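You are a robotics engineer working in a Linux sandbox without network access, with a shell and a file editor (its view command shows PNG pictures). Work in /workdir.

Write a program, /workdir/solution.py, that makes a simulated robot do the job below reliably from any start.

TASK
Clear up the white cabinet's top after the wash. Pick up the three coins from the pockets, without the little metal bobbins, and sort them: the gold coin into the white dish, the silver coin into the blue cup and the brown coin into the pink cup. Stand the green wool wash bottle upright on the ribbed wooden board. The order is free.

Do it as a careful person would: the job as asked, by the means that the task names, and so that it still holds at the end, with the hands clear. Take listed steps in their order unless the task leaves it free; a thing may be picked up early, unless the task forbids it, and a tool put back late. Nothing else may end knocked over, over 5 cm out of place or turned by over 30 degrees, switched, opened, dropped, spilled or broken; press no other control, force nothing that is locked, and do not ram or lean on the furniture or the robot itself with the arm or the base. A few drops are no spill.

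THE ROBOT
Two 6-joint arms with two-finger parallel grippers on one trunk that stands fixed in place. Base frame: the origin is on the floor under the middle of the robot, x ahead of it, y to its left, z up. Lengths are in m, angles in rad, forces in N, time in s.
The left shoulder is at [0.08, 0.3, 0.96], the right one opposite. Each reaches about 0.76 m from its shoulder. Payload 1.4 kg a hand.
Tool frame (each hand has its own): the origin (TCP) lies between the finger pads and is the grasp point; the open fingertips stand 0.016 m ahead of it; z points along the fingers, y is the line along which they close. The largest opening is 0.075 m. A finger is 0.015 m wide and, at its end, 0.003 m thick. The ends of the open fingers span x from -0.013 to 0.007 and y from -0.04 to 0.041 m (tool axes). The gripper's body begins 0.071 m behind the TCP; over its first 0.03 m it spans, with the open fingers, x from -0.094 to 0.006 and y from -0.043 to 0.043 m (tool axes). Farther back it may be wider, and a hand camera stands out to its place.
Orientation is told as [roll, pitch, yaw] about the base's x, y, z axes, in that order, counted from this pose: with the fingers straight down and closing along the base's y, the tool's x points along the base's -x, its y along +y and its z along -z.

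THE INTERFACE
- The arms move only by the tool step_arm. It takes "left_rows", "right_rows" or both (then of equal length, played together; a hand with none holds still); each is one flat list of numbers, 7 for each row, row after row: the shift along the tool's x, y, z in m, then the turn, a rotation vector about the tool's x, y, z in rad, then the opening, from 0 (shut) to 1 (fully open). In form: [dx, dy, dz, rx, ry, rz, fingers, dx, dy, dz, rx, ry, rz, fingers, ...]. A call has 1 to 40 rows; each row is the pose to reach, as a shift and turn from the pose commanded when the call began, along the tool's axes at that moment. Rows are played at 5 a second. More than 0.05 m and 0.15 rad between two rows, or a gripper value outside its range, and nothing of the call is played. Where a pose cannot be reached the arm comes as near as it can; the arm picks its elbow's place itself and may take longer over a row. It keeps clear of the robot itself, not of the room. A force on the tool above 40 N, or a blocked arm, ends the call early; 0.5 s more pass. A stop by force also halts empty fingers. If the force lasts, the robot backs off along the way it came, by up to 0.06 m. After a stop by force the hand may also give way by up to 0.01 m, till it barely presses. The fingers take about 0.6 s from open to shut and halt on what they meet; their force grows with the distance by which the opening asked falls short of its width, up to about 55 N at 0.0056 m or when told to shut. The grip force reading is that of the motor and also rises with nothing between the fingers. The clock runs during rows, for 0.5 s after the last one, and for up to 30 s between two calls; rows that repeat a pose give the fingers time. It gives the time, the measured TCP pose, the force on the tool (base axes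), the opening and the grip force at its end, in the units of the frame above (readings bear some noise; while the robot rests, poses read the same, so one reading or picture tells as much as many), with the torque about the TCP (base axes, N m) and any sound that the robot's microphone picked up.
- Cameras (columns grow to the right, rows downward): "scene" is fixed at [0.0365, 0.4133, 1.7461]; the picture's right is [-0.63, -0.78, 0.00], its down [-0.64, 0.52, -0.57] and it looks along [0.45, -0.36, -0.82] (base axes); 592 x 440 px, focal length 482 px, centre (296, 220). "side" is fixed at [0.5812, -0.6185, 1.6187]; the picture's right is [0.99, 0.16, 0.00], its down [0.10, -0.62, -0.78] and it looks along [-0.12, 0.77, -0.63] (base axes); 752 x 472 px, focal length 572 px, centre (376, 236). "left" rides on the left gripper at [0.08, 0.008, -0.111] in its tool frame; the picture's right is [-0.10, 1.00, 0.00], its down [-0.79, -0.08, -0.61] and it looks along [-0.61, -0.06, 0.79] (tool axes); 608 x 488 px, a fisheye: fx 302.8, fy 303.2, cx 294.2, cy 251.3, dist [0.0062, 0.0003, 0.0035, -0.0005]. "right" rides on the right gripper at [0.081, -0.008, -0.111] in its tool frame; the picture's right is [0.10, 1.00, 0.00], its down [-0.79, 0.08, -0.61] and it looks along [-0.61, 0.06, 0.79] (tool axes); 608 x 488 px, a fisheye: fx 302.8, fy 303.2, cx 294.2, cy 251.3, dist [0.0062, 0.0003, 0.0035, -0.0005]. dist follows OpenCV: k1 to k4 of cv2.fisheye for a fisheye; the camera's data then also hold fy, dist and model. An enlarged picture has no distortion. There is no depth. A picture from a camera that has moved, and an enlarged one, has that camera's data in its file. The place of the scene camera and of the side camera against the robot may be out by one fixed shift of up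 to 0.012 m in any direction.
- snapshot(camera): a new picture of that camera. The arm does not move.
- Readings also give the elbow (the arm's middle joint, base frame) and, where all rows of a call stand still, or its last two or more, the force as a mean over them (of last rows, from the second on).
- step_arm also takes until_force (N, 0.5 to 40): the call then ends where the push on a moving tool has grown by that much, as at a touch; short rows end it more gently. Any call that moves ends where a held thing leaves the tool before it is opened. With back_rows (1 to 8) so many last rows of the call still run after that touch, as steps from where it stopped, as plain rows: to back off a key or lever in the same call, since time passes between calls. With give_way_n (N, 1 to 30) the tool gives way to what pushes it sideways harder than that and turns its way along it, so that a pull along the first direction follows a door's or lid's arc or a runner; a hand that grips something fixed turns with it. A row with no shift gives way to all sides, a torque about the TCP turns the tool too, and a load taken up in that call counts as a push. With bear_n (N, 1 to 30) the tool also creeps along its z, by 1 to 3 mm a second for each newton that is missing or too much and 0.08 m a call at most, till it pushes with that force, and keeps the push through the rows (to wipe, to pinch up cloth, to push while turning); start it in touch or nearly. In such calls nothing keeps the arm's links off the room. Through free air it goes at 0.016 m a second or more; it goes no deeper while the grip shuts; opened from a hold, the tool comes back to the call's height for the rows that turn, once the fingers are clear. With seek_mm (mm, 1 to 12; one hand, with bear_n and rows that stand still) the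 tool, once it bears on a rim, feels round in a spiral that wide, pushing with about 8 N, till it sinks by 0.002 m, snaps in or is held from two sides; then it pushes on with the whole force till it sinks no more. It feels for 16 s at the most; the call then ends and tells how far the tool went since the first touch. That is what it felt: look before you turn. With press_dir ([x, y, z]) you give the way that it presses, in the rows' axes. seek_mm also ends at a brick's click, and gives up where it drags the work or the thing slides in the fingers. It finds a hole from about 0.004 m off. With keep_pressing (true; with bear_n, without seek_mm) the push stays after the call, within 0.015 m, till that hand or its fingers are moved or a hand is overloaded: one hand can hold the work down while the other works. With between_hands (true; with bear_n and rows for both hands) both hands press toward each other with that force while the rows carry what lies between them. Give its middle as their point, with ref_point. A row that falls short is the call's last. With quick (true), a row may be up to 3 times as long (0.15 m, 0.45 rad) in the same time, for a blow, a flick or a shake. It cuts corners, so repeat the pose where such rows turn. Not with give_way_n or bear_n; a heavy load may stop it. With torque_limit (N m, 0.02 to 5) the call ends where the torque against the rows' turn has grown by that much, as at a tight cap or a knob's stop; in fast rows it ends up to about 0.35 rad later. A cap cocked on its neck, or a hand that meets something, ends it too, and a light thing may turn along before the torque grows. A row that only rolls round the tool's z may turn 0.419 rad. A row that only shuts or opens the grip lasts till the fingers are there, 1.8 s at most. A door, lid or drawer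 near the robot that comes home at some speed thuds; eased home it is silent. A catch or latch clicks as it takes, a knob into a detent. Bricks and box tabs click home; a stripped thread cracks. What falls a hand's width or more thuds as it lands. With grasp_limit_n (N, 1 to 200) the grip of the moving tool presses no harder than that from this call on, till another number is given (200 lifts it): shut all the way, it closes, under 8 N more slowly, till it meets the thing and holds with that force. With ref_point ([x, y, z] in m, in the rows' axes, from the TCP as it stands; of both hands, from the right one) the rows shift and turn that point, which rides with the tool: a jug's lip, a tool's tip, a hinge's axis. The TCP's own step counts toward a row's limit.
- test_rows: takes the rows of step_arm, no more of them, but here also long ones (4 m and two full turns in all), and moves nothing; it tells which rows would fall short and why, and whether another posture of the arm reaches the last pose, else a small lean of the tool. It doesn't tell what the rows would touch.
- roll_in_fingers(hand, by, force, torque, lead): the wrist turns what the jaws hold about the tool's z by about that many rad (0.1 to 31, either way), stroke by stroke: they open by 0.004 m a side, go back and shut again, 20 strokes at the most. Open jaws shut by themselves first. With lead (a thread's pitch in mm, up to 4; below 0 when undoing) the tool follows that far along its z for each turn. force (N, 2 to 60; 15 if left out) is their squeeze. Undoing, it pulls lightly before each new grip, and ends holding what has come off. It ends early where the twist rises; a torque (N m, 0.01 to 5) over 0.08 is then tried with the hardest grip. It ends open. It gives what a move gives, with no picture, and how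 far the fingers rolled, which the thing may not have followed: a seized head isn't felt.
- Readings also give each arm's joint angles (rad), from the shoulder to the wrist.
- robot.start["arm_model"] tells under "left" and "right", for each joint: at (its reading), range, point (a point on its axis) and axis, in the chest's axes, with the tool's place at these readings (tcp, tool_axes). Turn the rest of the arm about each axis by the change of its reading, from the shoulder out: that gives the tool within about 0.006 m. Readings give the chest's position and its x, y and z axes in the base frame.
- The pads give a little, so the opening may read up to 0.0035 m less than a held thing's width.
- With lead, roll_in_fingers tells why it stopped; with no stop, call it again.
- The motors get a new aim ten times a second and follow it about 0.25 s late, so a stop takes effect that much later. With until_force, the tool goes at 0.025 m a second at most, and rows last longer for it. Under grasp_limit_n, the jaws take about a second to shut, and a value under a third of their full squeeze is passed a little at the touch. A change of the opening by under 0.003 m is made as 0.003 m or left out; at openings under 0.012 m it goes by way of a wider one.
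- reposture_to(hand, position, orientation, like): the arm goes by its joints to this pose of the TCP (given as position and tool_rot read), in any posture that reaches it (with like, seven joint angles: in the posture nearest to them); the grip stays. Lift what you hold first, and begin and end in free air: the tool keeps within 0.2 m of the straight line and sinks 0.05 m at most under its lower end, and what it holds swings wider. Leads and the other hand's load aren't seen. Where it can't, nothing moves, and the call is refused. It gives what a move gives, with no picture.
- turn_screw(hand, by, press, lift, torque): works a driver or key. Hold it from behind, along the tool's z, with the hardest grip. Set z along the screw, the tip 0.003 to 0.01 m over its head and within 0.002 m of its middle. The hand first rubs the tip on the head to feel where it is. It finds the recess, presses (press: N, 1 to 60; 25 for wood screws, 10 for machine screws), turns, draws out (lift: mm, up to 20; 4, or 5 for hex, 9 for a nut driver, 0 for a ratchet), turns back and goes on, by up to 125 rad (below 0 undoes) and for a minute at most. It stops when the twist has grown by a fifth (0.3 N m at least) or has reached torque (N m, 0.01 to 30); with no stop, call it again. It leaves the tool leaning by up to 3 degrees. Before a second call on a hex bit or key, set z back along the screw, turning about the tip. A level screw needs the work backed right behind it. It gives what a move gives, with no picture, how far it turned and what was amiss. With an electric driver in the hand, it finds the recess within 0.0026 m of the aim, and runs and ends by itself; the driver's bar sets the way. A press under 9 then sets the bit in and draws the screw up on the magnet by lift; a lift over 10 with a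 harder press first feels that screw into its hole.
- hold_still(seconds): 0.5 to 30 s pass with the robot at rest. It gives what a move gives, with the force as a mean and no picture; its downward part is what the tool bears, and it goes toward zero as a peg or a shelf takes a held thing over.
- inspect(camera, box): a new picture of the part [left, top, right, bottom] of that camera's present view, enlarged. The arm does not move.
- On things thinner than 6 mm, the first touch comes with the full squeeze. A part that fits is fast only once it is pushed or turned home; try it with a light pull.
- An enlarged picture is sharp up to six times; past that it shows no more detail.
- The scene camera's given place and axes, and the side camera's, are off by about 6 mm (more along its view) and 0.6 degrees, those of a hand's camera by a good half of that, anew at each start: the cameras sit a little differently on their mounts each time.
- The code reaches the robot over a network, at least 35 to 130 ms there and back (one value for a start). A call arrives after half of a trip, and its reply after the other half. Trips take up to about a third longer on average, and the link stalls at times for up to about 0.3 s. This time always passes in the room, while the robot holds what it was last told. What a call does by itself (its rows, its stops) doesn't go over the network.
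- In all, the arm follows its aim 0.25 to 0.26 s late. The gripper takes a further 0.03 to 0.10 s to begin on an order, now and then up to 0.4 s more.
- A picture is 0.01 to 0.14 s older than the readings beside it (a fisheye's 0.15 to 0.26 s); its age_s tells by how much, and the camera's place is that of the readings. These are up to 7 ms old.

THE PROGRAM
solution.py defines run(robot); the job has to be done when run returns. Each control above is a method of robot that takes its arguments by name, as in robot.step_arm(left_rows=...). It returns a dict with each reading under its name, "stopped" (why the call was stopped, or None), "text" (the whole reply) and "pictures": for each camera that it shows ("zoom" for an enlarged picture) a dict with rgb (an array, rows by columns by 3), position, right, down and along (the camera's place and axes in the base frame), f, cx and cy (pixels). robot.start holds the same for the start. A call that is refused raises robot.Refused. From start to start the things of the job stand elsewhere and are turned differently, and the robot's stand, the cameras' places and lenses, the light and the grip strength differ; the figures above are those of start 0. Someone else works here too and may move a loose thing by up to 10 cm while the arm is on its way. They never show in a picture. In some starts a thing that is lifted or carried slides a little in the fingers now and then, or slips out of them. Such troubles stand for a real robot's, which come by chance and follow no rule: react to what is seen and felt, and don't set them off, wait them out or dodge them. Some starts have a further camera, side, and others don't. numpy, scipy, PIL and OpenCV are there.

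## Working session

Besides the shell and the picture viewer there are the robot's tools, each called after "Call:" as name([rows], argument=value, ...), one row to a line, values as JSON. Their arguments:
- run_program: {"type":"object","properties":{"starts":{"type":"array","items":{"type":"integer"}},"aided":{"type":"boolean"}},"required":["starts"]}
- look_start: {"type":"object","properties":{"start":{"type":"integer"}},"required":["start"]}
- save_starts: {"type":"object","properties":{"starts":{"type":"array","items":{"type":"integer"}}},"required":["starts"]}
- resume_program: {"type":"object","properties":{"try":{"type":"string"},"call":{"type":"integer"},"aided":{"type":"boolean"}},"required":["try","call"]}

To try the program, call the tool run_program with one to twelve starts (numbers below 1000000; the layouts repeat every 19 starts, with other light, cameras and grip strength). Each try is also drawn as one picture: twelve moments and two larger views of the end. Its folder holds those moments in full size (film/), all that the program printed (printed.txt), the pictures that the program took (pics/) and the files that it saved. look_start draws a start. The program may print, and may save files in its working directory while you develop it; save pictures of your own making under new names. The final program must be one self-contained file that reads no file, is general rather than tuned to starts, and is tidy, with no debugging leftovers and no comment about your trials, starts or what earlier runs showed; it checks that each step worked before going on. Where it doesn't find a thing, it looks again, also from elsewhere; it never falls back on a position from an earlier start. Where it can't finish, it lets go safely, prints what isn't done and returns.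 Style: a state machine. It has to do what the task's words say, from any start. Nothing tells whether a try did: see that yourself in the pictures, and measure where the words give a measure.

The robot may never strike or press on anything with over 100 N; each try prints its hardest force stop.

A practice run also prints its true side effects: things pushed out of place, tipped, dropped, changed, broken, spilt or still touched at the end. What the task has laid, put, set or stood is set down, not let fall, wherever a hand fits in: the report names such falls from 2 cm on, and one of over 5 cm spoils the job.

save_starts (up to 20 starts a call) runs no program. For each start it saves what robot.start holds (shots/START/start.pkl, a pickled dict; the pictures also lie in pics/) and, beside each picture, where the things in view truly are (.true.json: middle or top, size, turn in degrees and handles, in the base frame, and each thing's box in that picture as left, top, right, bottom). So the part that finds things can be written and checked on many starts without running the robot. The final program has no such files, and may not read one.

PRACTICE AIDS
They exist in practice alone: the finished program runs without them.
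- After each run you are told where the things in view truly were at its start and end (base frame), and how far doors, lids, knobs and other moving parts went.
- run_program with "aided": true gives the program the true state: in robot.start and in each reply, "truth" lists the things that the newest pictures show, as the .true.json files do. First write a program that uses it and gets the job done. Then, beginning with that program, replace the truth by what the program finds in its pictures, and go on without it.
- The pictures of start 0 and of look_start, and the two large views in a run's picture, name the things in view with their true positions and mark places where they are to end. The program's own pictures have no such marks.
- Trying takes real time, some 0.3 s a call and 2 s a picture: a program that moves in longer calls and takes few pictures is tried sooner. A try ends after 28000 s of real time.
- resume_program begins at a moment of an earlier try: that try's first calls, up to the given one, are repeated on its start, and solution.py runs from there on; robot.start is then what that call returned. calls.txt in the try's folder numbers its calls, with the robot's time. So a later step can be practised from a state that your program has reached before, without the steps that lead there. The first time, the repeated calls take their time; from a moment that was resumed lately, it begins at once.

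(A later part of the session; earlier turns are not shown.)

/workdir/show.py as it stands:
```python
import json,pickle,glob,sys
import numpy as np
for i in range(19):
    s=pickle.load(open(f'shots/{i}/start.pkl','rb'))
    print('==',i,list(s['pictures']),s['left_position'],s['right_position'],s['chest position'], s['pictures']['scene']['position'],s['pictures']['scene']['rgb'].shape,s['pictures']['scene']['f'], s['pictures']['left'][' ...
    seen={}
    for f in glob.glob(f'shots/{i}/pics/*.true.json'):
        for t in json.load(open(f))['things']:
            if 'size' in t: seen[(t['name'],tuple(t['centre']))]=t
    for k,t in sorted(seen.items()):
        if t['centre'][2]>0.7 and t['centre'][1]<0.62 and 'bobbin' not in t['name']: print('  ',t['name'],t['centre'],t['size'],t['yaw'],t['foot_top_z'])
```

View /workdir/m0.png

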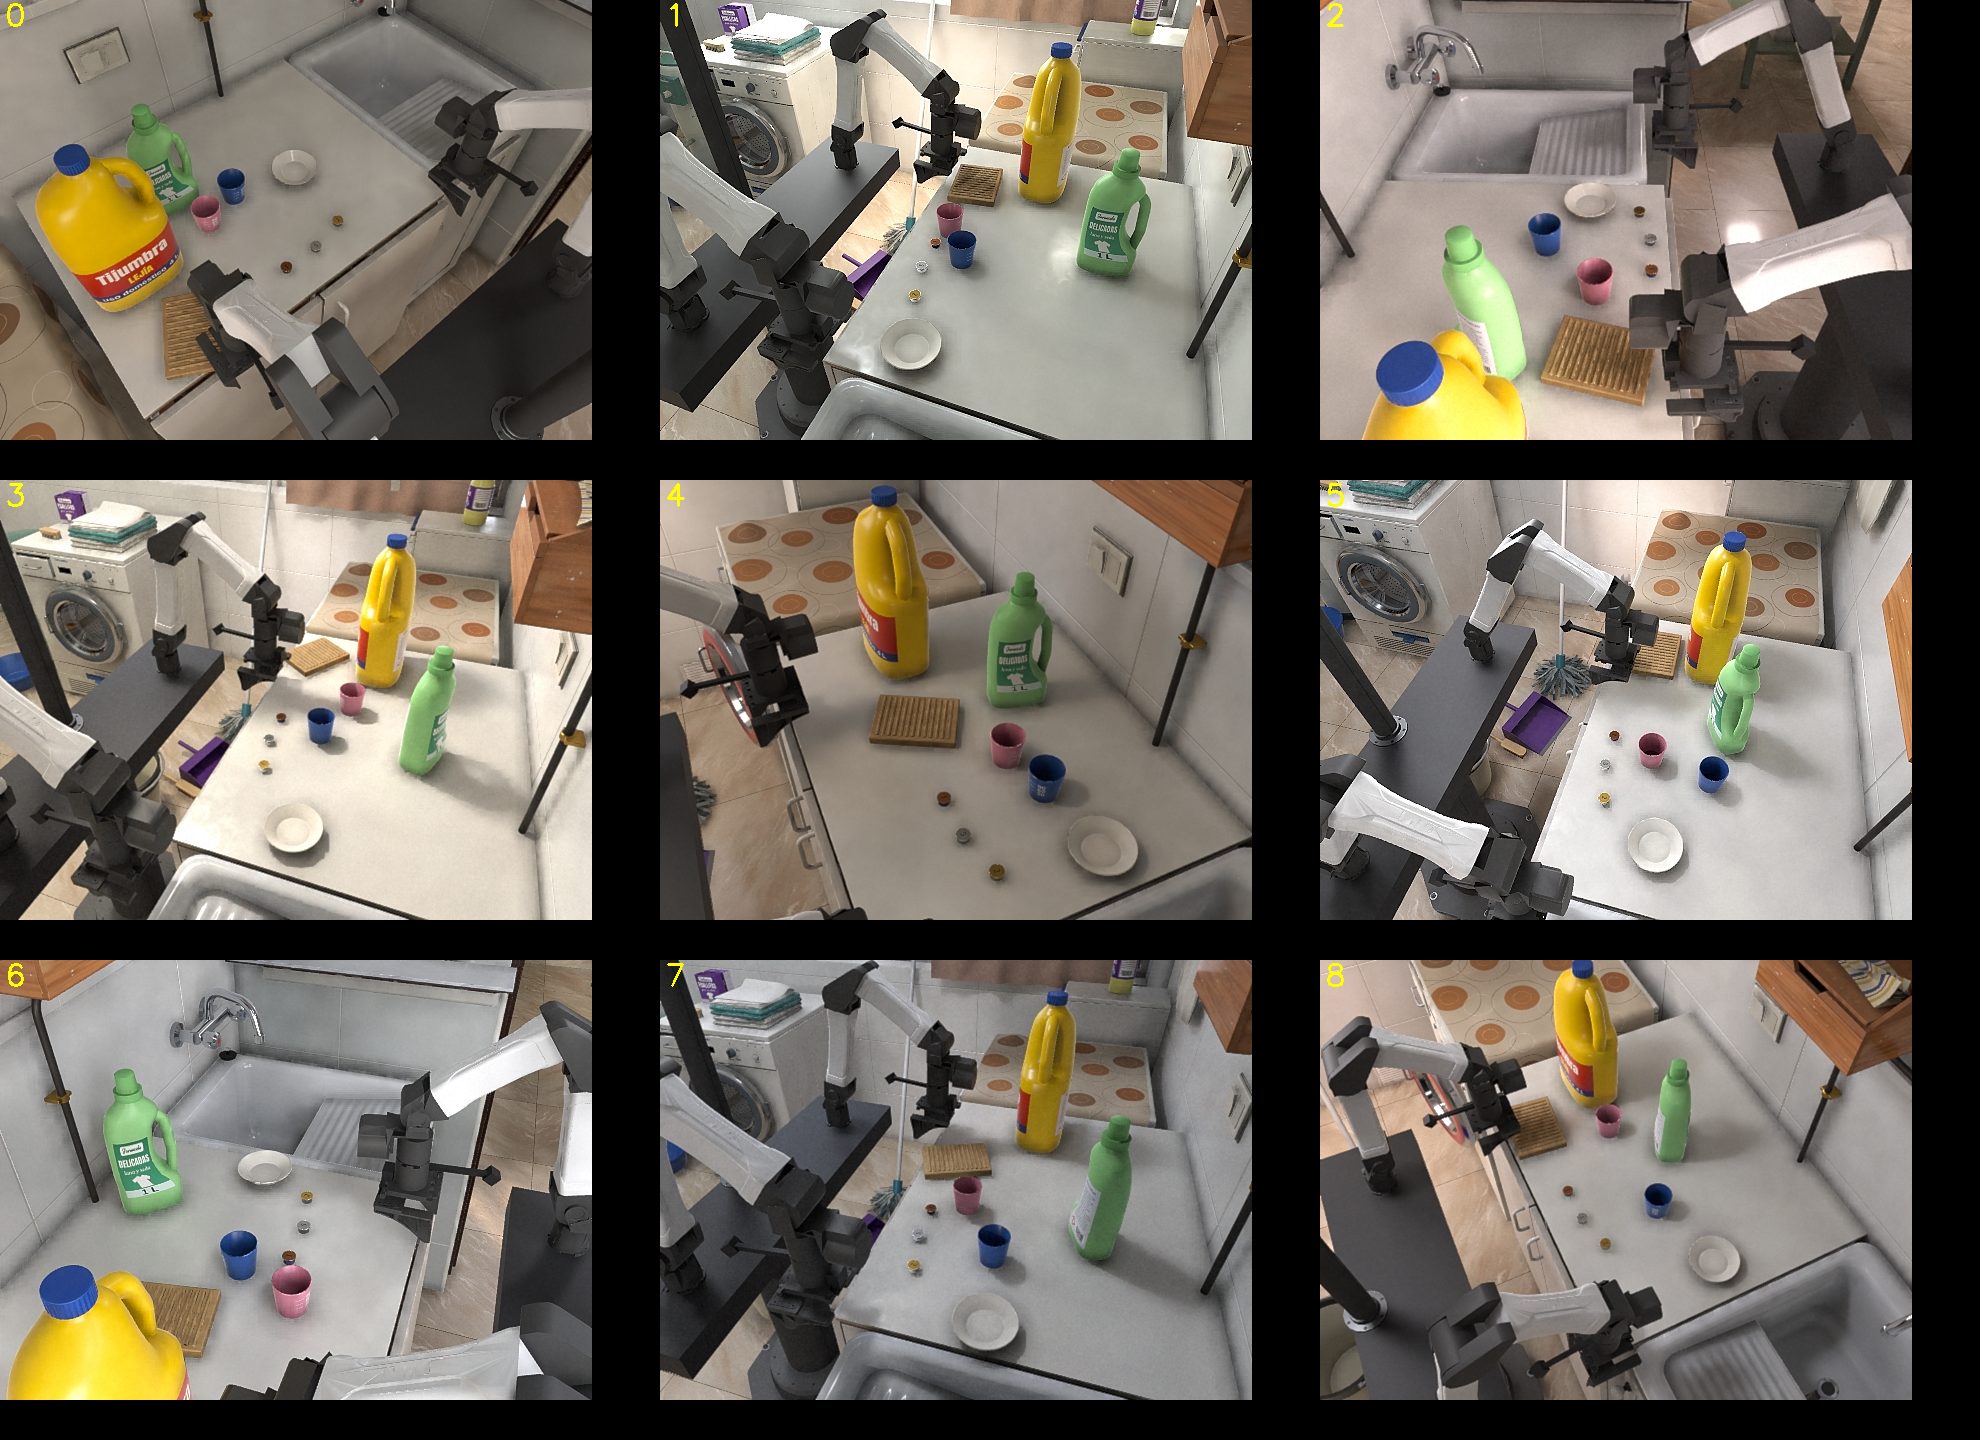

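View /workdir/m1.png

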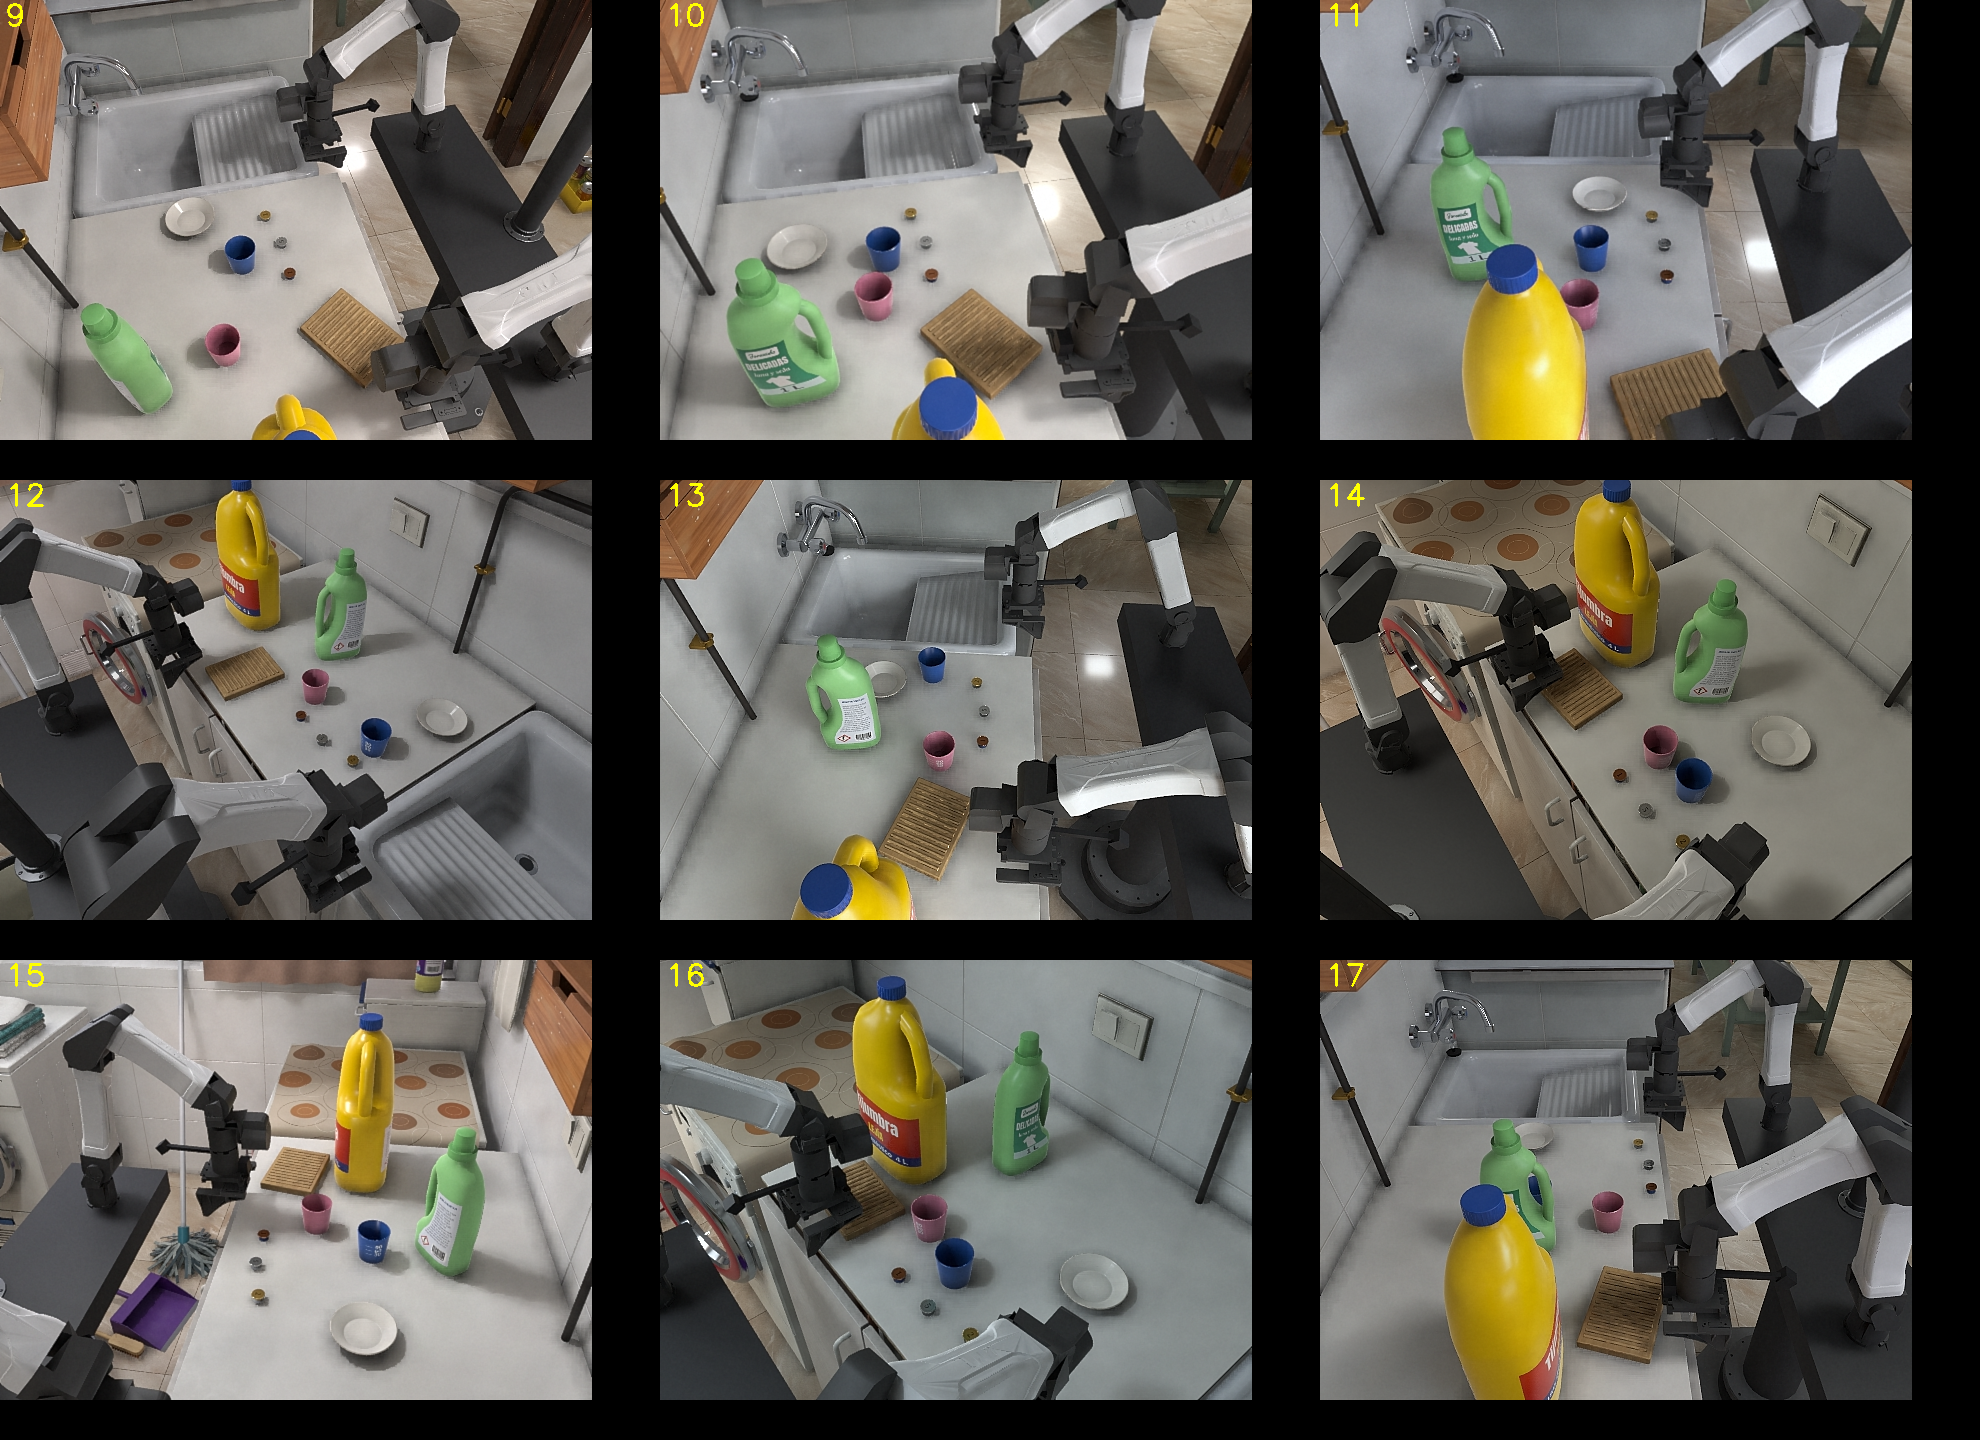

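```bash
cd /workdir; python3 show.py | tail -n +120 | grep -v "dosing\|cap" | cut -c1-200 | awk '{ if ($1=="==") print; else {sub(/\[0\.(189|024|12|11|119), [0-9. ,]*\]/,""); printf "%s;", $0} }' | sed 's/\[0.87[0-9]*, [0-9.]*\]//g; s/\[0.881, 0.884\]//g; s/  */ /g'
```

```text
 stain board [0.391, 0.233, 0.879] -71.0 ; trinket dish [0.513, -0.219, 0.882] 5.0 ; wool wash bottle [0.712, -0.036, 0.993] 16.0 ;== 12 ['scene', 'right', 'left', 'side'] [0.3031, 0.2997, 0.8881] [0.3032, -0.3022, 0.885] [0.0, 0.0001, 0.9599] [ 0.1361 -0.5332 1.6248] (440, 592, 3) 439.3 (488, 608, 3) 302.8 fisheye
 bleach jug [0.62, 0.419, 1.053] -90.0 ; coin [0.512, -0.07, 0.883] -90.0 ; coin [0.512, 0.01, 0.883] -90.0 ; coin [0.532, -0.15, 0.883] -90.0 ; stain board [0.476, 0.204, 0.879] -93.0 ; trinket dish [0.761, -0.171, 0.882] -135.0 ; wool wash bottle [0.718, 0.151, 0.993] -19.0 ;== 13 ['scene', 'right', 'left', 'side'] [0.398, 0.3, 0.8854] [0.3992, -0.3036, 0.8845] [-0.0001, -0.0, 0.9598] [0.5314 0.5969 1.6905] (440, 592, 3) 466.0 (488, 608, 3) 302.8 fisheye
 bleach jug [0.67, 0.469, 1.053] -90.0 ; coin [0.525, -0.02, 0.883] -90.0 ; coin [0.525, 0.06, 0.883] -90.0 ; coin [0.545, -0.1, 0.883] -90.0 ; stain board [0.616, 0.25, 0.879] 161.0 ; trinket dish [0.758, -0.084, 0.882] -2.0 ; wool wash bottle [0.797, 0.06, 0.993] -171.0 ;== 14 ['scene', 'right', 'left', 'side'] [0.3059, 0.3007, 0.8852] [0.2995, -0.2463, 0.8843] [0.0001, -0.0002, 0.96] [ 0.1438 -0.3466 1.728 ] (440, 592, 3) 535.5 (488, 608, 3) 302.8 fisheye
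 bleach jug [0.57, 0.319, 1.053] -90.0 ; coin [0.39, -0.05, 0.883] -90.0 ; coin [0.39, 0.03, 0.883] -90.0 ; coin [0.41, -0.13, 0.883] -90.0 ; stain board [0.423, 0.246, 0.879] 7.0 ; trinket dish [0.675, -0.075, 0.882] 23.0 ; wool wash bottle [0.636, 0.106, 0.993] -36.0 ;== 15 ['scene', 'right', 'left', 'side'] [0.3058, 0.3007, 0.8845] [0.3062, -0.2997, 0.8843] [-0.0, 0.0002, 0.96] [ 0.6265 -0.6443 1.6179] (440, 592, 3) 567.0 (488, 608, 3) 302.8 fisheye
 bleach jug [0.62, 0.469, 1.053] -90.0 ; coin [0.44, 0.127, 0.883] -90.0 ; coin [0.44, 0.207, 0.883] -90.0 ; coin [0.46, 0.047, 0.883] -90.0 ; stain board [0.474, 0.439, 0.879] -10.0 ; trinket dish [0.646, -0.011, 0.882] -110.0 ; wool wash bottle [0.786, 0.202, 0.993] -57.0 ;== 16 ['scene', 'right', 'left', 'side'] [0.3005, 0.2451, 0.8843] [0.3004, -0.2462, 0.8841] [-0.0002, -0.0, 0.9598] [ 0.1094 -0.4276 1.6378] (440, 592, 3) 583.1 (488, 608, 3) 302.8 fisheye
 bleach jug [0.57, 0.319, 1.053] -90.0 ; coin [0.39, -0.003, 0.883] -90.0 ; coin [0.39, 0.077, 0.883] -90.0 ; coin [0.41, -0.083, 0.883] -90.0 ; stain board [0.427, 0.273, 0.879] -4.0 ; trinket dish [0.621, -0.133, 0.882] -58.0 ; wool wash bottle [0.745, 0.171, 0.993] -179.0 ;== 17 ['scene', 'right', 'left', 'side'] [0.3082, 0.3001, 0.8853] [0.3066, -0.3012, 0.8842] [-0.0002, 0.0, 0.96] [0.4822 0.765 1.5985] (440, 592, 3) 500.2 (488, 608, 3) 302.8 fisheye
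 bleach jug [0.62, 0.369, 1.053] -90.0 ; coin [0.396, -0.12, 0.883] -90.0 ; coin [0.396, -0.04, 0.883] -90.0 ; coin [0.416, -0.2, 0.883] -90.0 ; stain board [0.462, 0.27, 0.879] 164.0 ; trinket dish [0.672, -0.218, 0.882] -37.0 ; wool wash bottle [0.647, 0.105, 0.993] 3.0 ;== 18 ['scene', 'right', 'left', 'side'] [0.3052, 0.3003, 0.8849] [0.3073, -0.2989, 0.8849] [-0.0, 0.0, 0.9602] [ 0.7536 -0.6526 1.5027] (440, 592, 3) 493.0 (488, 608, 3) 302.8 fisheye
 bleach jug [0.62, 0.369, 1.053] -90.0 ; coin [0.44, -0.009, 0.883] -90.0 ; coin [0.44, 0.071, 0.883] -90.0 ; coin [0.46, -0.089, 0.883] -90.0 ; stain board [0.446, 0.292, 0.879] -26.0 ; trinket dish [0.562, -0.146, 0.882] -115.0 ; wool wash bottle [0.736, 0.252, 0.993] 95.0 ;
```

```bash
cd /workdir; cat > truth.py <<'E'
import json,glob,numpy as np
def truth(i):
    seen={}
    for f in glob.glob(f'/workdir/shots/{i}/pics/*.true.json'):
        for t in json.load(open(f))['things']:
            if 'size' in t: seen[(t['name'],tuple(t['centre']))]=t
    out={}
    for k,t in sorted(seen.items(),key=lambda kv:kv[0][1][1]): out.setdefault(k[0],[]).append(t)
    return out
if __name__=='__main__':
  for i in range(19):
    T=truth(i)
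    b=T['wool wash bottle'][0]; bo=T['stain board'][0]
    def d(t): return [round(float(np.hypot(t['centre'][0]-0.06,t['centre'][1]-s)-0.02),3) for s in (0.3,-0.3)]
    print(i,'bottle',d(b),b['yaw'],'board',d(bo),'dish',d(T['trinket dish'][0]),'cups',[d(c) for c in T['dosing cup']],'coins',[d(c) for c in T['coin']])
  print(sorted({k for i in range(19) for k in truth(i)}))
E
python3 truth.py
cat > solution.py <<'E'
import numpy as np, pickle
def proj(c,p):
    d=np.array(p)-c['position']; z=d@c['along']
    return c['cx']+c['f']*(d@c['right'])/z, c['cy']+c['f']*(d@c['down'])/z
def zoom(robot,cam,p,r):
    c=robot.start['pictures'][cam]
    u,v=proj(c,p); z=(np.array(p)-c['position'])@c['along']; h=r*c['f']/z
    o=robot.inspect(camera=cam,box=[int(u-h),int(v-h),int(u+h),int(v+h)])
    print(o['text']); print({k:(v if k!='rgb' else v.shape) for k,v in o['pictures']['zoom'].items()})
    return o
def run(robot):
    T=robot.start['truth']
    print(type(T), T if len(str(T))<300 else str(T)[:300])
    zoom(robot,'side',[0.44,0.045,0.88],0.11)
    zoom(robot,'side',[0.33,0.3,0.95],0.13)
    zoom(robot,'scene',[0.33,-0.3,0.95],0.13)
    zoom(robot,'scene',[0.743,0.211,1.02],0.17)
    zoom(robot,'side',[0.66,0.14,0.9],0.1)
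    o=robot.inspect(camera='left',box=[150,150,450,400]); print({k:(v if k!='rgb' else v.shape) for k,v in o['pictures']['zoom'].items()})
    o=robot.step_arm(left_rows=[0,0,-0.04,0,0,0,0.32]*1+[0,0,-0.08,0,0,0,0.32]*3)
    print(o['text']); print(o.keys()); print(o['pictures'].keys())
    o=robot.test_rows(left_rows=[-0.6,0,-0.1,0,0,0,1]); print(o['text']); print(o.keys())
    o=robot.snapshot(camera='left'); print(o['text']); print(o.keys())
E
```

```text
0 bottle [0.669, 0.833] 85.0 board [0.363, 0.729] dish [0.652, 0.604] cups [[0.62, 0.707], [0.571, 0.735]] coins [[0.502, 0.46], [0.438, 0.493], [0.398, 0.55]]
1 bottle [0.748, 0.831] -175.0 board [0.375, 0.698] dish [0.671, 0.429] cups [[0.512, 0.533], [0.421, 0.544]] coins [[0.556, 0.421], [0.487, 0.443], [0.438, 0.493]]
2 bottle [0.683, 0.863] 140.0 board [0.511, 0.737] dish [0.685, 0.574] cups [[0.691, 0.688], [0.555, 0.66]] coins [[0.592, 0.484], [0.526, 0.504], [0.484, 0.551]]
3 bottle [0.704, 0.827] -111.0 board [0.391, 0.834] dish [0.643, 0.525] cups [[0.486, 0.644], [0.508, 0.758]] coins [[0.469, 0.492], [0.41, 0.531], [0.379, 0.591]]
4 bottle [0.723, 0.868] 167.0 board [0.513, 0.706] dish [0.819, 0.68] cups [[0.727, 0.697], [0.667, 0.714]] coins [[0.668, 0.522], [0.603, 0.531], [0.559, 0.569]]
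5 bottle [0.671, 0.816] 116.0 board [0.461, 0.825] dish [0.694, 0.581] cups [[0.688, 0.728], [0.551, 0.626]] coins [[0.549, 0.495], [0.487, 0.523], [0.45, 0.575]]
6 bottle [0.865, 0.751] 43.0 board [0.617, 0.698] dish [0.812, 0.56] cups [[0.61, 0.565], [0.495, 0.496]] coins [[0.707, 0.459], [0.635, 0.454], [0.58, 0.482]]
7 bottle [0.749, 0.752] -72.0 board [0.379, 0.595] dish [0.764, 0.538] cups [[0.647, 0.552], [0.504, 0.539]] coins [[0.594, 0.402], [0.522, 0.416], [0.468, 0.46]]
8 bottle [0.664, 0.751] -115.0 board [0.357, 0.679] dish [0.764, 0.576] cups [[0.624, 0.581], [0.53, 0.722]] coins [[0.531, 0.437], [0.464, 0.465], [0.419, 0.518]]
9 bottle [0.729, 0.853] 122.0 board [0.355, 0.566] dish [0.761, 0.611] cups [[0.605, 0.566], [0.586, 0.716]] coins [[0.62, 0.459], [0.551, 0.472], [0.503, 0.514]]
10 bottle [0.693, 0.829] 6.0 board [0.426, 0.599] dish [0.794, 0.727] cups [[0.634, 0.595], [0.609, 0.663]] coins [[0.653, 0.503], [0.587, 0.513], [0.542, 0.552]]
11 bottle [0.713, 0.683] 16.0 board [0.318, 0.607] dish [0.669, 0.44] cups [[0.557, 0.506], [0.501, 0.589]] coins [[0.562, 0.355], [0.487, 0.374], [0.429, 0.423]]
12 bottle [0.655, 0.778] -19.0 board [0.407, 0.634] dish [0.825, 0.693] cups [[0.672, 0.535], [0.554, 0.602]] coins [[0.632, 0.475], [0.564, 0.487], [0.517, 0.528]]
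13 bottle [0.755, 0.8] -171.0 board [0.538, 0.762] dish [0.777, 0.711] cups [[0.704, 0.594], [0.562, 0.663]] coins [[0.609, 0.505], [0.544, 0.523], [0.503, 0.568]]
14 bottle [0.588, 0.685] -36.0 board [0.347, 0.636] dish [0.7, 0.635] cups [[0.533, 0.466], [0.475, 0.507]] coins [[0.534, 0.369], [0.461, 0.394], [0.406, 0.447]]
15 bottle [0.713, 0.863] -57.0 board [0.417, 0.827] dish [0.643, 0.633] cups [[0.585, 0.75], [0.462, 0.715]] coins [[0.453, 0.51], [0.398, 0.552], [0.371, 0.614]]
16 bottle [0.677, 0.811] -179.0 board [0.348, 0.66] dish [0.689, 0.565] cups [[0.469, 0.496], [0.443, 0.586]] coins [[0.499, 0.392], [0.428, 0.424], [0.378, 0.481]]
17 bottle [0.599, 0.693] 3.0 board [0.383, 0.677] dish [0.782, 0.597] cups [[0.624, 0.63], [0.473, 0.539]] coins [[0.594, 0.35], [0.518, 0.361], [0.458, 0.405]]
18 bottle [0.658, 0.853] 95.0 board [0.366, 0.687] dish [0.652, 0.505] cups [[0.618, 0.655], [0.492, 0.618]] coins [[0.538, 0.432], [0.47, 0.459], [0.424, 0.511]]
['bleach jug', 'bobbin', 'coin', 'dosing cup', 'floor cleaner bottle', 'limescale remover bottle', 'stain board', 'steel bobbin', 'trinket dish', 'vinegar bottle', 'wool wash bottle', 'wool wash bottle cap']
```

Call:
run_program(starts=[0], aided=true)

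```text
start 0: the program ran to its end; ended at 2 s after 9 calls; force stops 0; side effects: none; picture: runs/002_start0/film.png
truly, at the start (base frame, m): coin middle [0.46, -0.035, 0.883], turned -90.0 degrees; trinket dish middle [0.633, -0.052, 0.882], turned -148.0 degrees; coin middle [0.44, 0.045, 0.883], turned -90.0 degrees; dosing cup middle [0.668, 0.099, 0.901], turned -83.0 degrees; coin middle [0.44, 0.125, 0.883], turned -90.0 degrees; dosing cup middle [0.64, 0.184, 0.901], turned -104.0 degrees; wool wash bottle middle [0.743, 0.211, 0.993], turned 85.0 degrees; stain board middle [0.44, 0.345, 0.879], turned -117.0 degrees; bobbin middle [0.44, 0.125, 0.876], turned -90.0 degrees; steel bobbin middle [0.44, 0.045, 0.876], turned -90.0 degrees; steel bobbin middle [0.46, -0.035, 0.876], turned -90.0 degrees; washer cancel button middle [0.33, 0.614, 0.75], slid to -0.0 (shut 0.0, open 0.004); bleach jug middle [0.62, 0.369, 1.053], turned -90.0 degrees; washer start button middle [0.33, 0.662, 0.75], slid to -0.0 (shut 0.0, open 0.004); butane regulator middle [0.587, 0.295, 0.609], turned to 0.0 degrees (shut 90.0, open 0.0); limescale remover bottle middle [0.448, -0.146, 0.555], turned -94.0 degrees
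truly, at the end (base frame, m): coin middle [0.46, -0.035, 0.883], turned -90.0 degrees; trinket dish middle [0.633, -0.052, 0.882], turned -148.0 degrees; coin middle [0.44, 0.045, 0.883], turned -90.0 degrees; dosing cup middle [0.668, 0.099, 0.901], turned -83.0 degrees; coin middle [0.44, 0.125, 0.883], turned -90.0 degrees; dosing cup middle [0.64, 0.184, 0.901], turned -104.0 degrees; wool wash bottle middle [0.743, 0.211, 0.993], turned 85.0 degrees; stain board middle [0.44, 0.345, 0.879], turned -117.0 degrees; bobbin middle [0.44, 0.125, 0.876], turned -90.0 degrees; steel bobbin middle [0.44, 0.045, 0.876], turned -90.0 degrees; steel bobbin middle [0.46, -0.035, 0.876], turned -90.0 degrees; bleach jug middle [0.62, 0.369, 1.053], turned -90.0 degrees; washer cancel button middle [0.33, 0.614, 0.75], slid to -0.0 (shut 0.0, open 0.004); limescale remover bottle middle [0.448, -0.146, 0.555], turned -94.0 degrees; washer start button middle [0.33, 0.662, 0.75], slid to -0.0 (shut 0.0, open 0.004); bleach jug cap middle [0.62, 0.37, 1.227], turned -90.0 degrees
truly, parts that move: washer cancel button slides from 0 (shut) to 4 (open) mm: -0 at the start, -0 to -0 on the way, -0 at the end; washer start button slides from 0 (shut) to 4 (open) mm: -0 at the start, -0 to -0 on the way, -0 at the end; butane regulator turns from 90 (shut) to 0 (open) degrees: 0 at the start, 0 to 0 on the way, 0 at the end
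87, 'rgb': (440, 592, 3)}
2.63 times; it has an f, cx and cy of its own
{'position': array([0.0365, 0.4133, 1.7461]), 'right': array([-0.6297, -0.7769,  0.    ]), 'down': array([-0.636 ,  0.5155, -0.5743]), 'along': array([ 0.4461, -0.3616, -0.8187]), 'f': 1269.0, 'cx': 668.8, 'cy': 397.8, 'age_s': 0.071, 'rgb': (440, 592, 3)}
4.25 times; it has an f, cx and cy of its own
{'position': array([ 0.5812, -0.6185,  1.6187]), 'right': array([0.9875, 0.1574, 0.    ]), 'down': array([ 0.0984, -0.6173, -0.7805]), 'along': array([-0.1228,  0.7708, -0.6251]), 'f': 2430.4, 'cx': -89.6, 'cy': 0.0, 'age_s': 0.073, 'rgb': (472, 752, 3)}
{'position': array([0.2244, 0.3091, 0.999 ]), 'right': array([ 0.1005,  0.9949, -0.0052]), 'down': array([ 0.791 , -0.0767,  0.6069]), 'along': array([ 0.6034, -0.0652, -0.7947]), 'f': 513.1, 'cx': 289.6, 'cy': 250.2, 'age_s': 0.237, 'rgb': (608, 608, 3)}
t: 1.8
left_position: [0.3038, 0.2994, 0.9635]
left_tool_rot: [-0.005, 0.021, -0.001]
left_force: [-0.4, 0.2, -2.4]
left_mean force: [-0.43, 0.5, -2.1]
left_moment: [-0.01, -0.05, 0.0]
left_finger_gap: 0.0236
left_grip_force: 0.0
left_joint angles: [0.0, 0.08, 0.0, 1.81, 1.271, 1.566, -0.003]
left_elbow: [0.101, 0.3, 1.223]
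right_position: [0.306, -0.2988, 0.8841]
right_tool_rot: [0.007, 0.0, 0.005]
right_force: [0.0, -0.2, 0.2]
right_mean force: [-0.31, -0.19, -0.08]
right_moment: [0.01, 0.02, -0.01]
right_finger_gap: 0.075
right_grip_force: 0.1
right_joint angles: [0.002, 0.14, 0.0, 2.066, 0.935, 1.564, -0.003]
right_elbow: [0.1171, -0.2999, 1.2211]
left joints allow a turn about the tool's z of: [2.094, -2.094]
chest position: [0.0001, -0.0001, 0.96]
chest axes: [[1.0, 0.0, 0.0], [0.0, 1.0, 0.0], [0.0, 0.0, 1.0]]
dict_keys(['stopped', 'text', 't', 'left_position', 'left_tool_rot', 'left_force', 'left_mean force', 'left_moment', 'left_finger_gap', 'left_grip_force', 'left_joint angles', 'left_elbow', 'right_position', 'right_tool_rot', 'right_force', 'right_mean force', 'right_moment', 'right_finger_gap', 'right_grip_force', 'right_joint angles', 'right_elbow', "left joints allow a turn about the tool's z of", 'chest position', 'chest axes', 'truth', 'pictures'])
dict_keys([])
left hand would fall short: row 1 (row 1: joint 4 at its end (1 is at the shoulder); short by 0.479 m and 0.0 rad; no clear posture reaches the last pose from here)
dict_keys(['stopped', 'text', 'left hand would fall short', 'truth', 'pictures'])
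taken
dict_keys(['stopped', 'text', 'taken', 'truth', 'pictures'])
```

```bash
cd /workdir; ls runs runs/002_start0 runs/002_start0/pics; cat runs/002_start0/calls.txt | cut -c1-200; python3 -c "
import cv2,glob,numpy as np
fs=sorted(glob.glob('runs/002_start0/pics/*zoom*.png'))
ims=[]
for f in fs:
    im=cv2.imread(f); c=np.zeros((490,660,3),np.uint8); s=min(490/im.shape[0],660/im.shape[1]); im=cv2.resize(im,None,fx=s,fy=s); c[:im.shape[0],:im.shape[1]]=im[:490,:660]; ims.append(c)
cv2.imwrite('m0.png',np.vstack([np.hstack(ims[r*3:r*3+3]) for r in range(2)]))
"
```

```text
runs:
002_start0

runs/002_start0:
calls.txt
film
film.png
pics
printed.txt
solution.py

runs/002_start0/pics:
000_left.json
000_left.png
000_right.json
000_right.png
000_scene.json
000_scene.png
000_side.json
000_side.png
001_zoom.json
001_zoom.png
002_zoom.json
002_zoom.png
003_zoom.json
003_zoom.png
004_zoom.json
004_zoom.png
005_zoom.json
005_zoom.png
006_zoom.json
006_zoom.png
009_left.json
009_left.png
1 0.1 s inspect
2 0.2 s inspect
3 0.2 s inspect
4 0.3 s inspect
5 0.3 s inspect
6 0.4 s inspect
7 1.8 s step_arm
8 1.8 s test_rows
9 1.8 s snapshot
```

View /workdir/m0.png

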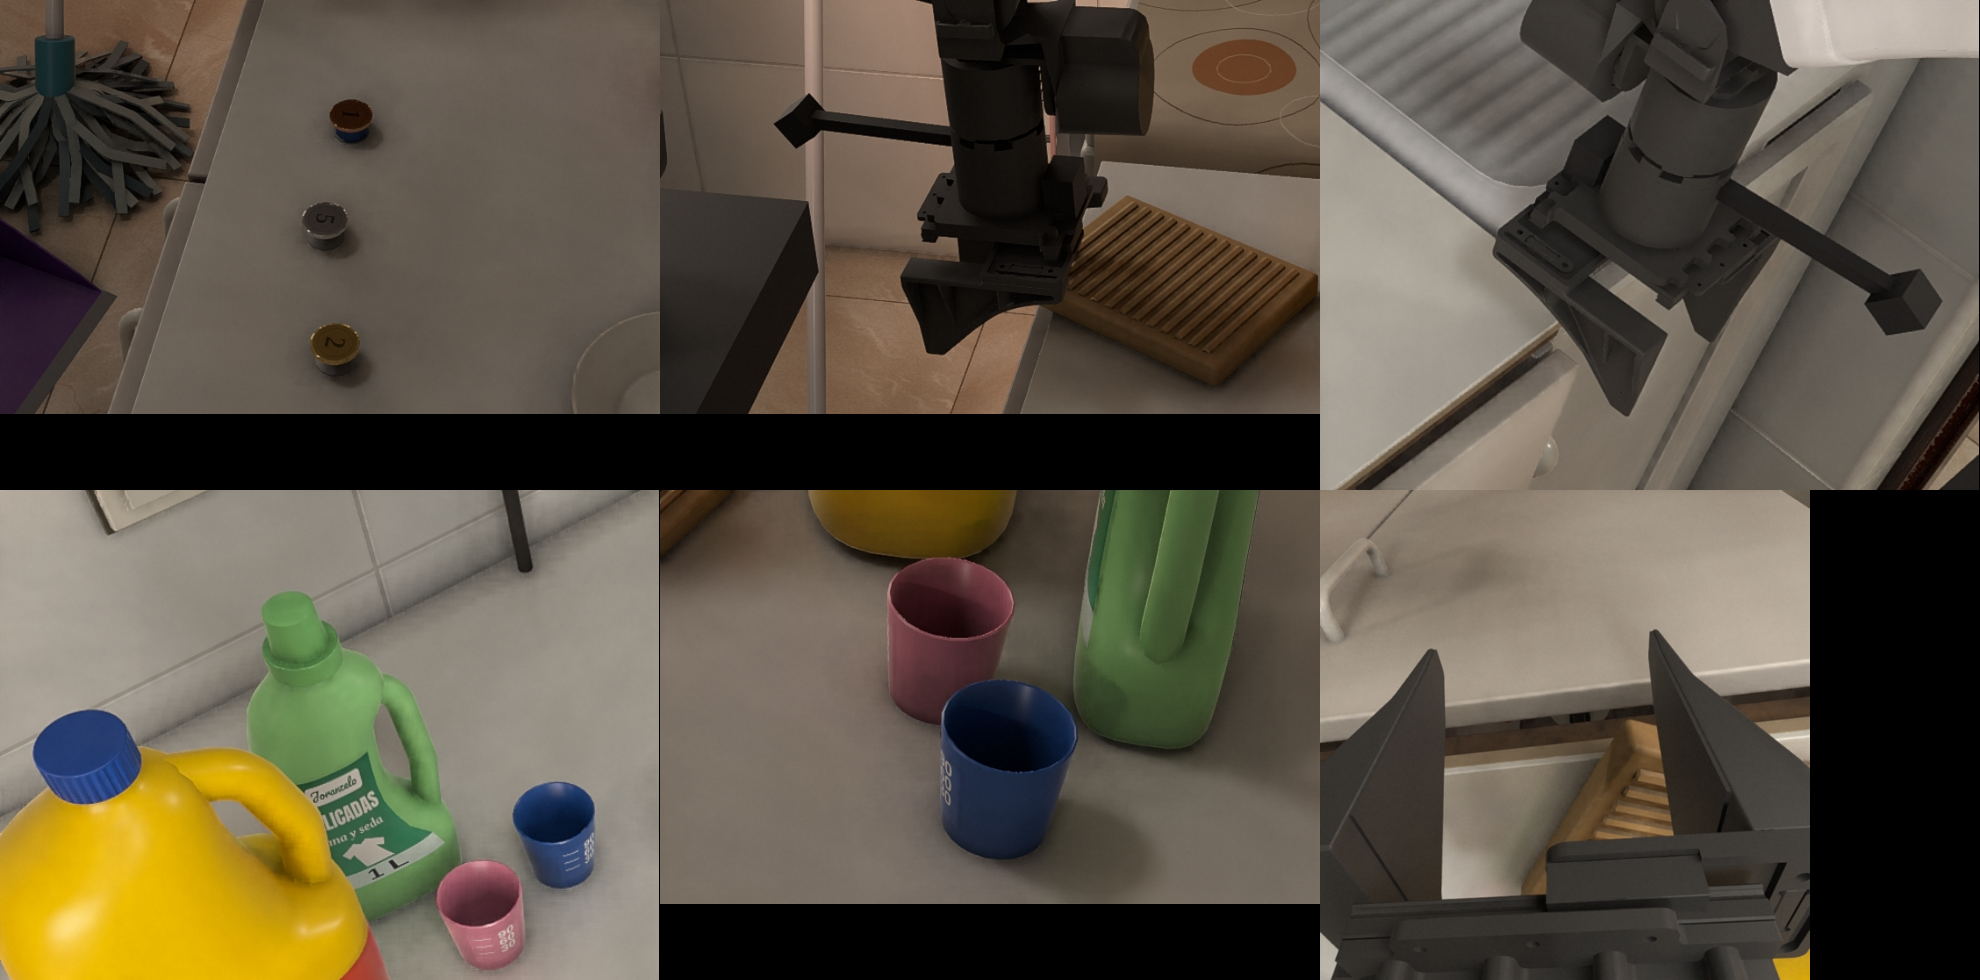

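```bash
cd /workdir; mkdir -p dev; cat > dev/base.py <<'E'
import numpy as np, cv2, pickle
from scipy.spatial.transform import Rotation as Rot
R_DOWN=np.diag([-1.,1,-1])
def rotv(v): return cv2.Rodrigues(np.asarray(v,float))[0]
def logr(R): return Rot.from_matrix(R).as_rotvec()
def rpy(a): return Rot.from_euler('xyz',a).as_matrix()@R_DOWN
def torpy(R): return Rot.from_matrix(R@R_DOWN).as_euler('xyz')
def tool(head,tilt,roll=0.):
    return rotv([0,0,head])@rotv([0,-tilt,0])@R_DOWN@rotv([0,0,roll])
class Kin:
    def __init__(s,start,hand):
        m=start['arm_model'][hand]; k=[0,1,3,4,5,6]
        c=np.array(start['chest position'])
        s.at=np.array(m['at'])[k]; s.lim=np.array(m['range'])[k]
        s.pt=np.array(m['point'])[k]+c; s.ax=np.array(m['axis'])[k]; s.ax/=np.linalg.norm(s.ax,axis=1)[:,None]
        s.p0=np.array(m['tcp'])+c; s.R0=Rot.from_matrix(np.array(m['tool_axes']).T).as_matrix()
    def fk(s,q,full=False):
        R=np.eye(3); t=np.zeros(3); P=[];A=[]
        for i in range(6):
            P.append(R@s.pt[i]+t); A.append(R@s.ax[i])
            Q=rotv(s.ax[i]*(q[i]-s.at[i])); t=t+R@(s.pt[i]-Q@s.pt[i]); R=R@Q
        p=R@s.p0+t
        return (p,R@s.R0,np.array(P),np.array(A)) if full else (p,R@s.R0)
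    def ik(s,p,R,q):
        q=np.array(q,float)
        for it in range(60):
            p1,R1,P,A=s.fk(q,True); e=np.r_[p-p1,0.2*logr(R@R1.T)]
            if np.linalg.norm(e)<1e-4: break
            J=np.vstack([np.cross(A,p1-P).T,0.2*A.T])
            d=np.linalg.solve(J.T@J+1e-5*np.eye(6),J.T@e); d*=min(1,0.4/np.abs(d).max())
            q=np.clip(q+d,s.lim[:,0],s.lim[:,1]); q[2]=max(q[2],0.3)
        return q,np.linalg.norm(e)
class Arm:
    def __init__(s,robot,hand):
        s.r=robot; s.h=hand; s.o=robot.start; s.p,s.R=s.meas(); s.g=s.o[hand+'_finger_gap']/0.075
    def meas(s): return np.array(s.o[s.h+'_position']),rpy(s.o[s.h+'_tool_rot'])
    def go(s,p=None,R=None,g=None,step=0.03,astep=0.1,hold=1,**kw):
        p=s.p if p is None else np.array(p,float); R=s.R if R is None else R
        if g is not None: s.g=g
        d=s.R.T@(p-s.p); w=logr(s.R.T@R)
        n=int(max(1,np.ceil(np.linalg.norm(d)/step),np.ceil(np.linalg.norm(w)/astep)))
        rows=[]
        for i in list(range(1,n+1))+[n]*hold: rows+=list(d*i/n)+list(w*i/n)+[s.g]
        s.o=s.r.step_arm(**{s.h+'_rows':[float(x) for x in rows]},**kw); s.p,s.R=p,R
        pm,Rm=s.meas()
        print(s.h,'t',s.o['t'],'cmd',p.round(4),'err',((pm-p)*1000).round(1),np.degrees(logr(Rm@R.T)).round(2),'F',s.o[s.h+'_force'],'gap',s.o[s.h+'_finger_gap'],s.o[s.h+'_grip_force'],'q',s.o[s.h+'_joint angles'],s.o['stopped'] or '')
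        return s.o
def proj(c,p):
    d=np.atleast_2d(p)-c['position']; x=d@c['right']; y=d@c['down']; z=d@c['along']
    if c.get('model')=='fisheye':
        r=np.hypot(x,y)+1e-12; th=np.arctan2(r,z); k=c['dist']; td=th*(1+k[0]*th**2+k[1]*th**4+k[2]*th**6+k[3]*th**8)
        return np.c_[c['cx']+c['f']*td*x/r,c['cy']+c['fy']*td*y/r]
    return np.c_[c['cx']+c['f']*x/z,c['cy']+c['f']*y/z]
def zoom(robot,cam,c,p,r):
    u,v=proj(c,p)[0]; h=r*c['f']/np.linalg.norm(np.array(p)-c['position']); H,W=c['rgb'].shape[:2]
    return robot.inspect(camera=cam,box=[int(max(0,u-h)),int(max(0,v-h)),int(min(W,u+h)),int(min(H,v+h))])['pictures']['zoom']
E
cat > dev/e1.py <<'E'
def run(robot):
    L=Arm(robot,'left'); S=robot.start['pictures']; log=[]
    def shot(tag,side=True):
        o=robot.snapshot(camera='left'); e=dict(tag=tag,o={k:v for k,v in L.o.items() if k!='pictures'},hand=o['pictures']['left'],truth=o['truth'])
        p,R=L.meas()
        if side:
            e['side']=zoom(robot,'side',S['side'],p-R[:,2]*0.07,0.14)
            e['scene']=zoom(robot,'scene',S['scene'],p-R[:,2]*0.07,0.14)
        log.append(e); return e
    L.go([0.30,0.3,1.0])
    for tilt,roll,p,g in [(0,0,[0.42,0.08,0.98],0.32),(0,0.8,[0.42,0.08,0.98],0.32),(0,-0.9,[0.42,0.08,0.98],0.32),(0.5,0,[0.46,0.06,1.0],1),(0.8,0,[0.5,0.05,1.08],0.32),(1.2,0,[0.56,0.05,1.08],0.32),(1.2,-1.57,[0.56,0.05,1.08],0.32),(1.2,1.57,[0.56,0.05,1.08],0.32),(0.5,0,[0.44,0.045,0.94],0.5),(0.5,0,[0.44,0.045,0.91],0.5)]:
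        hd=np.arctan2(p[1]-0.3,p[0]-0.06)
        L.go(p,tool(hd,tilt,roll),g,hold=2)
        e=shot((tilt,roll))
    e['z']=zoom(robot,'left',e['hand'],[0.44,0.045,0.883],0.03)
    pickle.dump(log,open('e1.pkl','wb'))
E
cat dev/base.py dev/e1.py > solution.py
```

```text
(no output)
```

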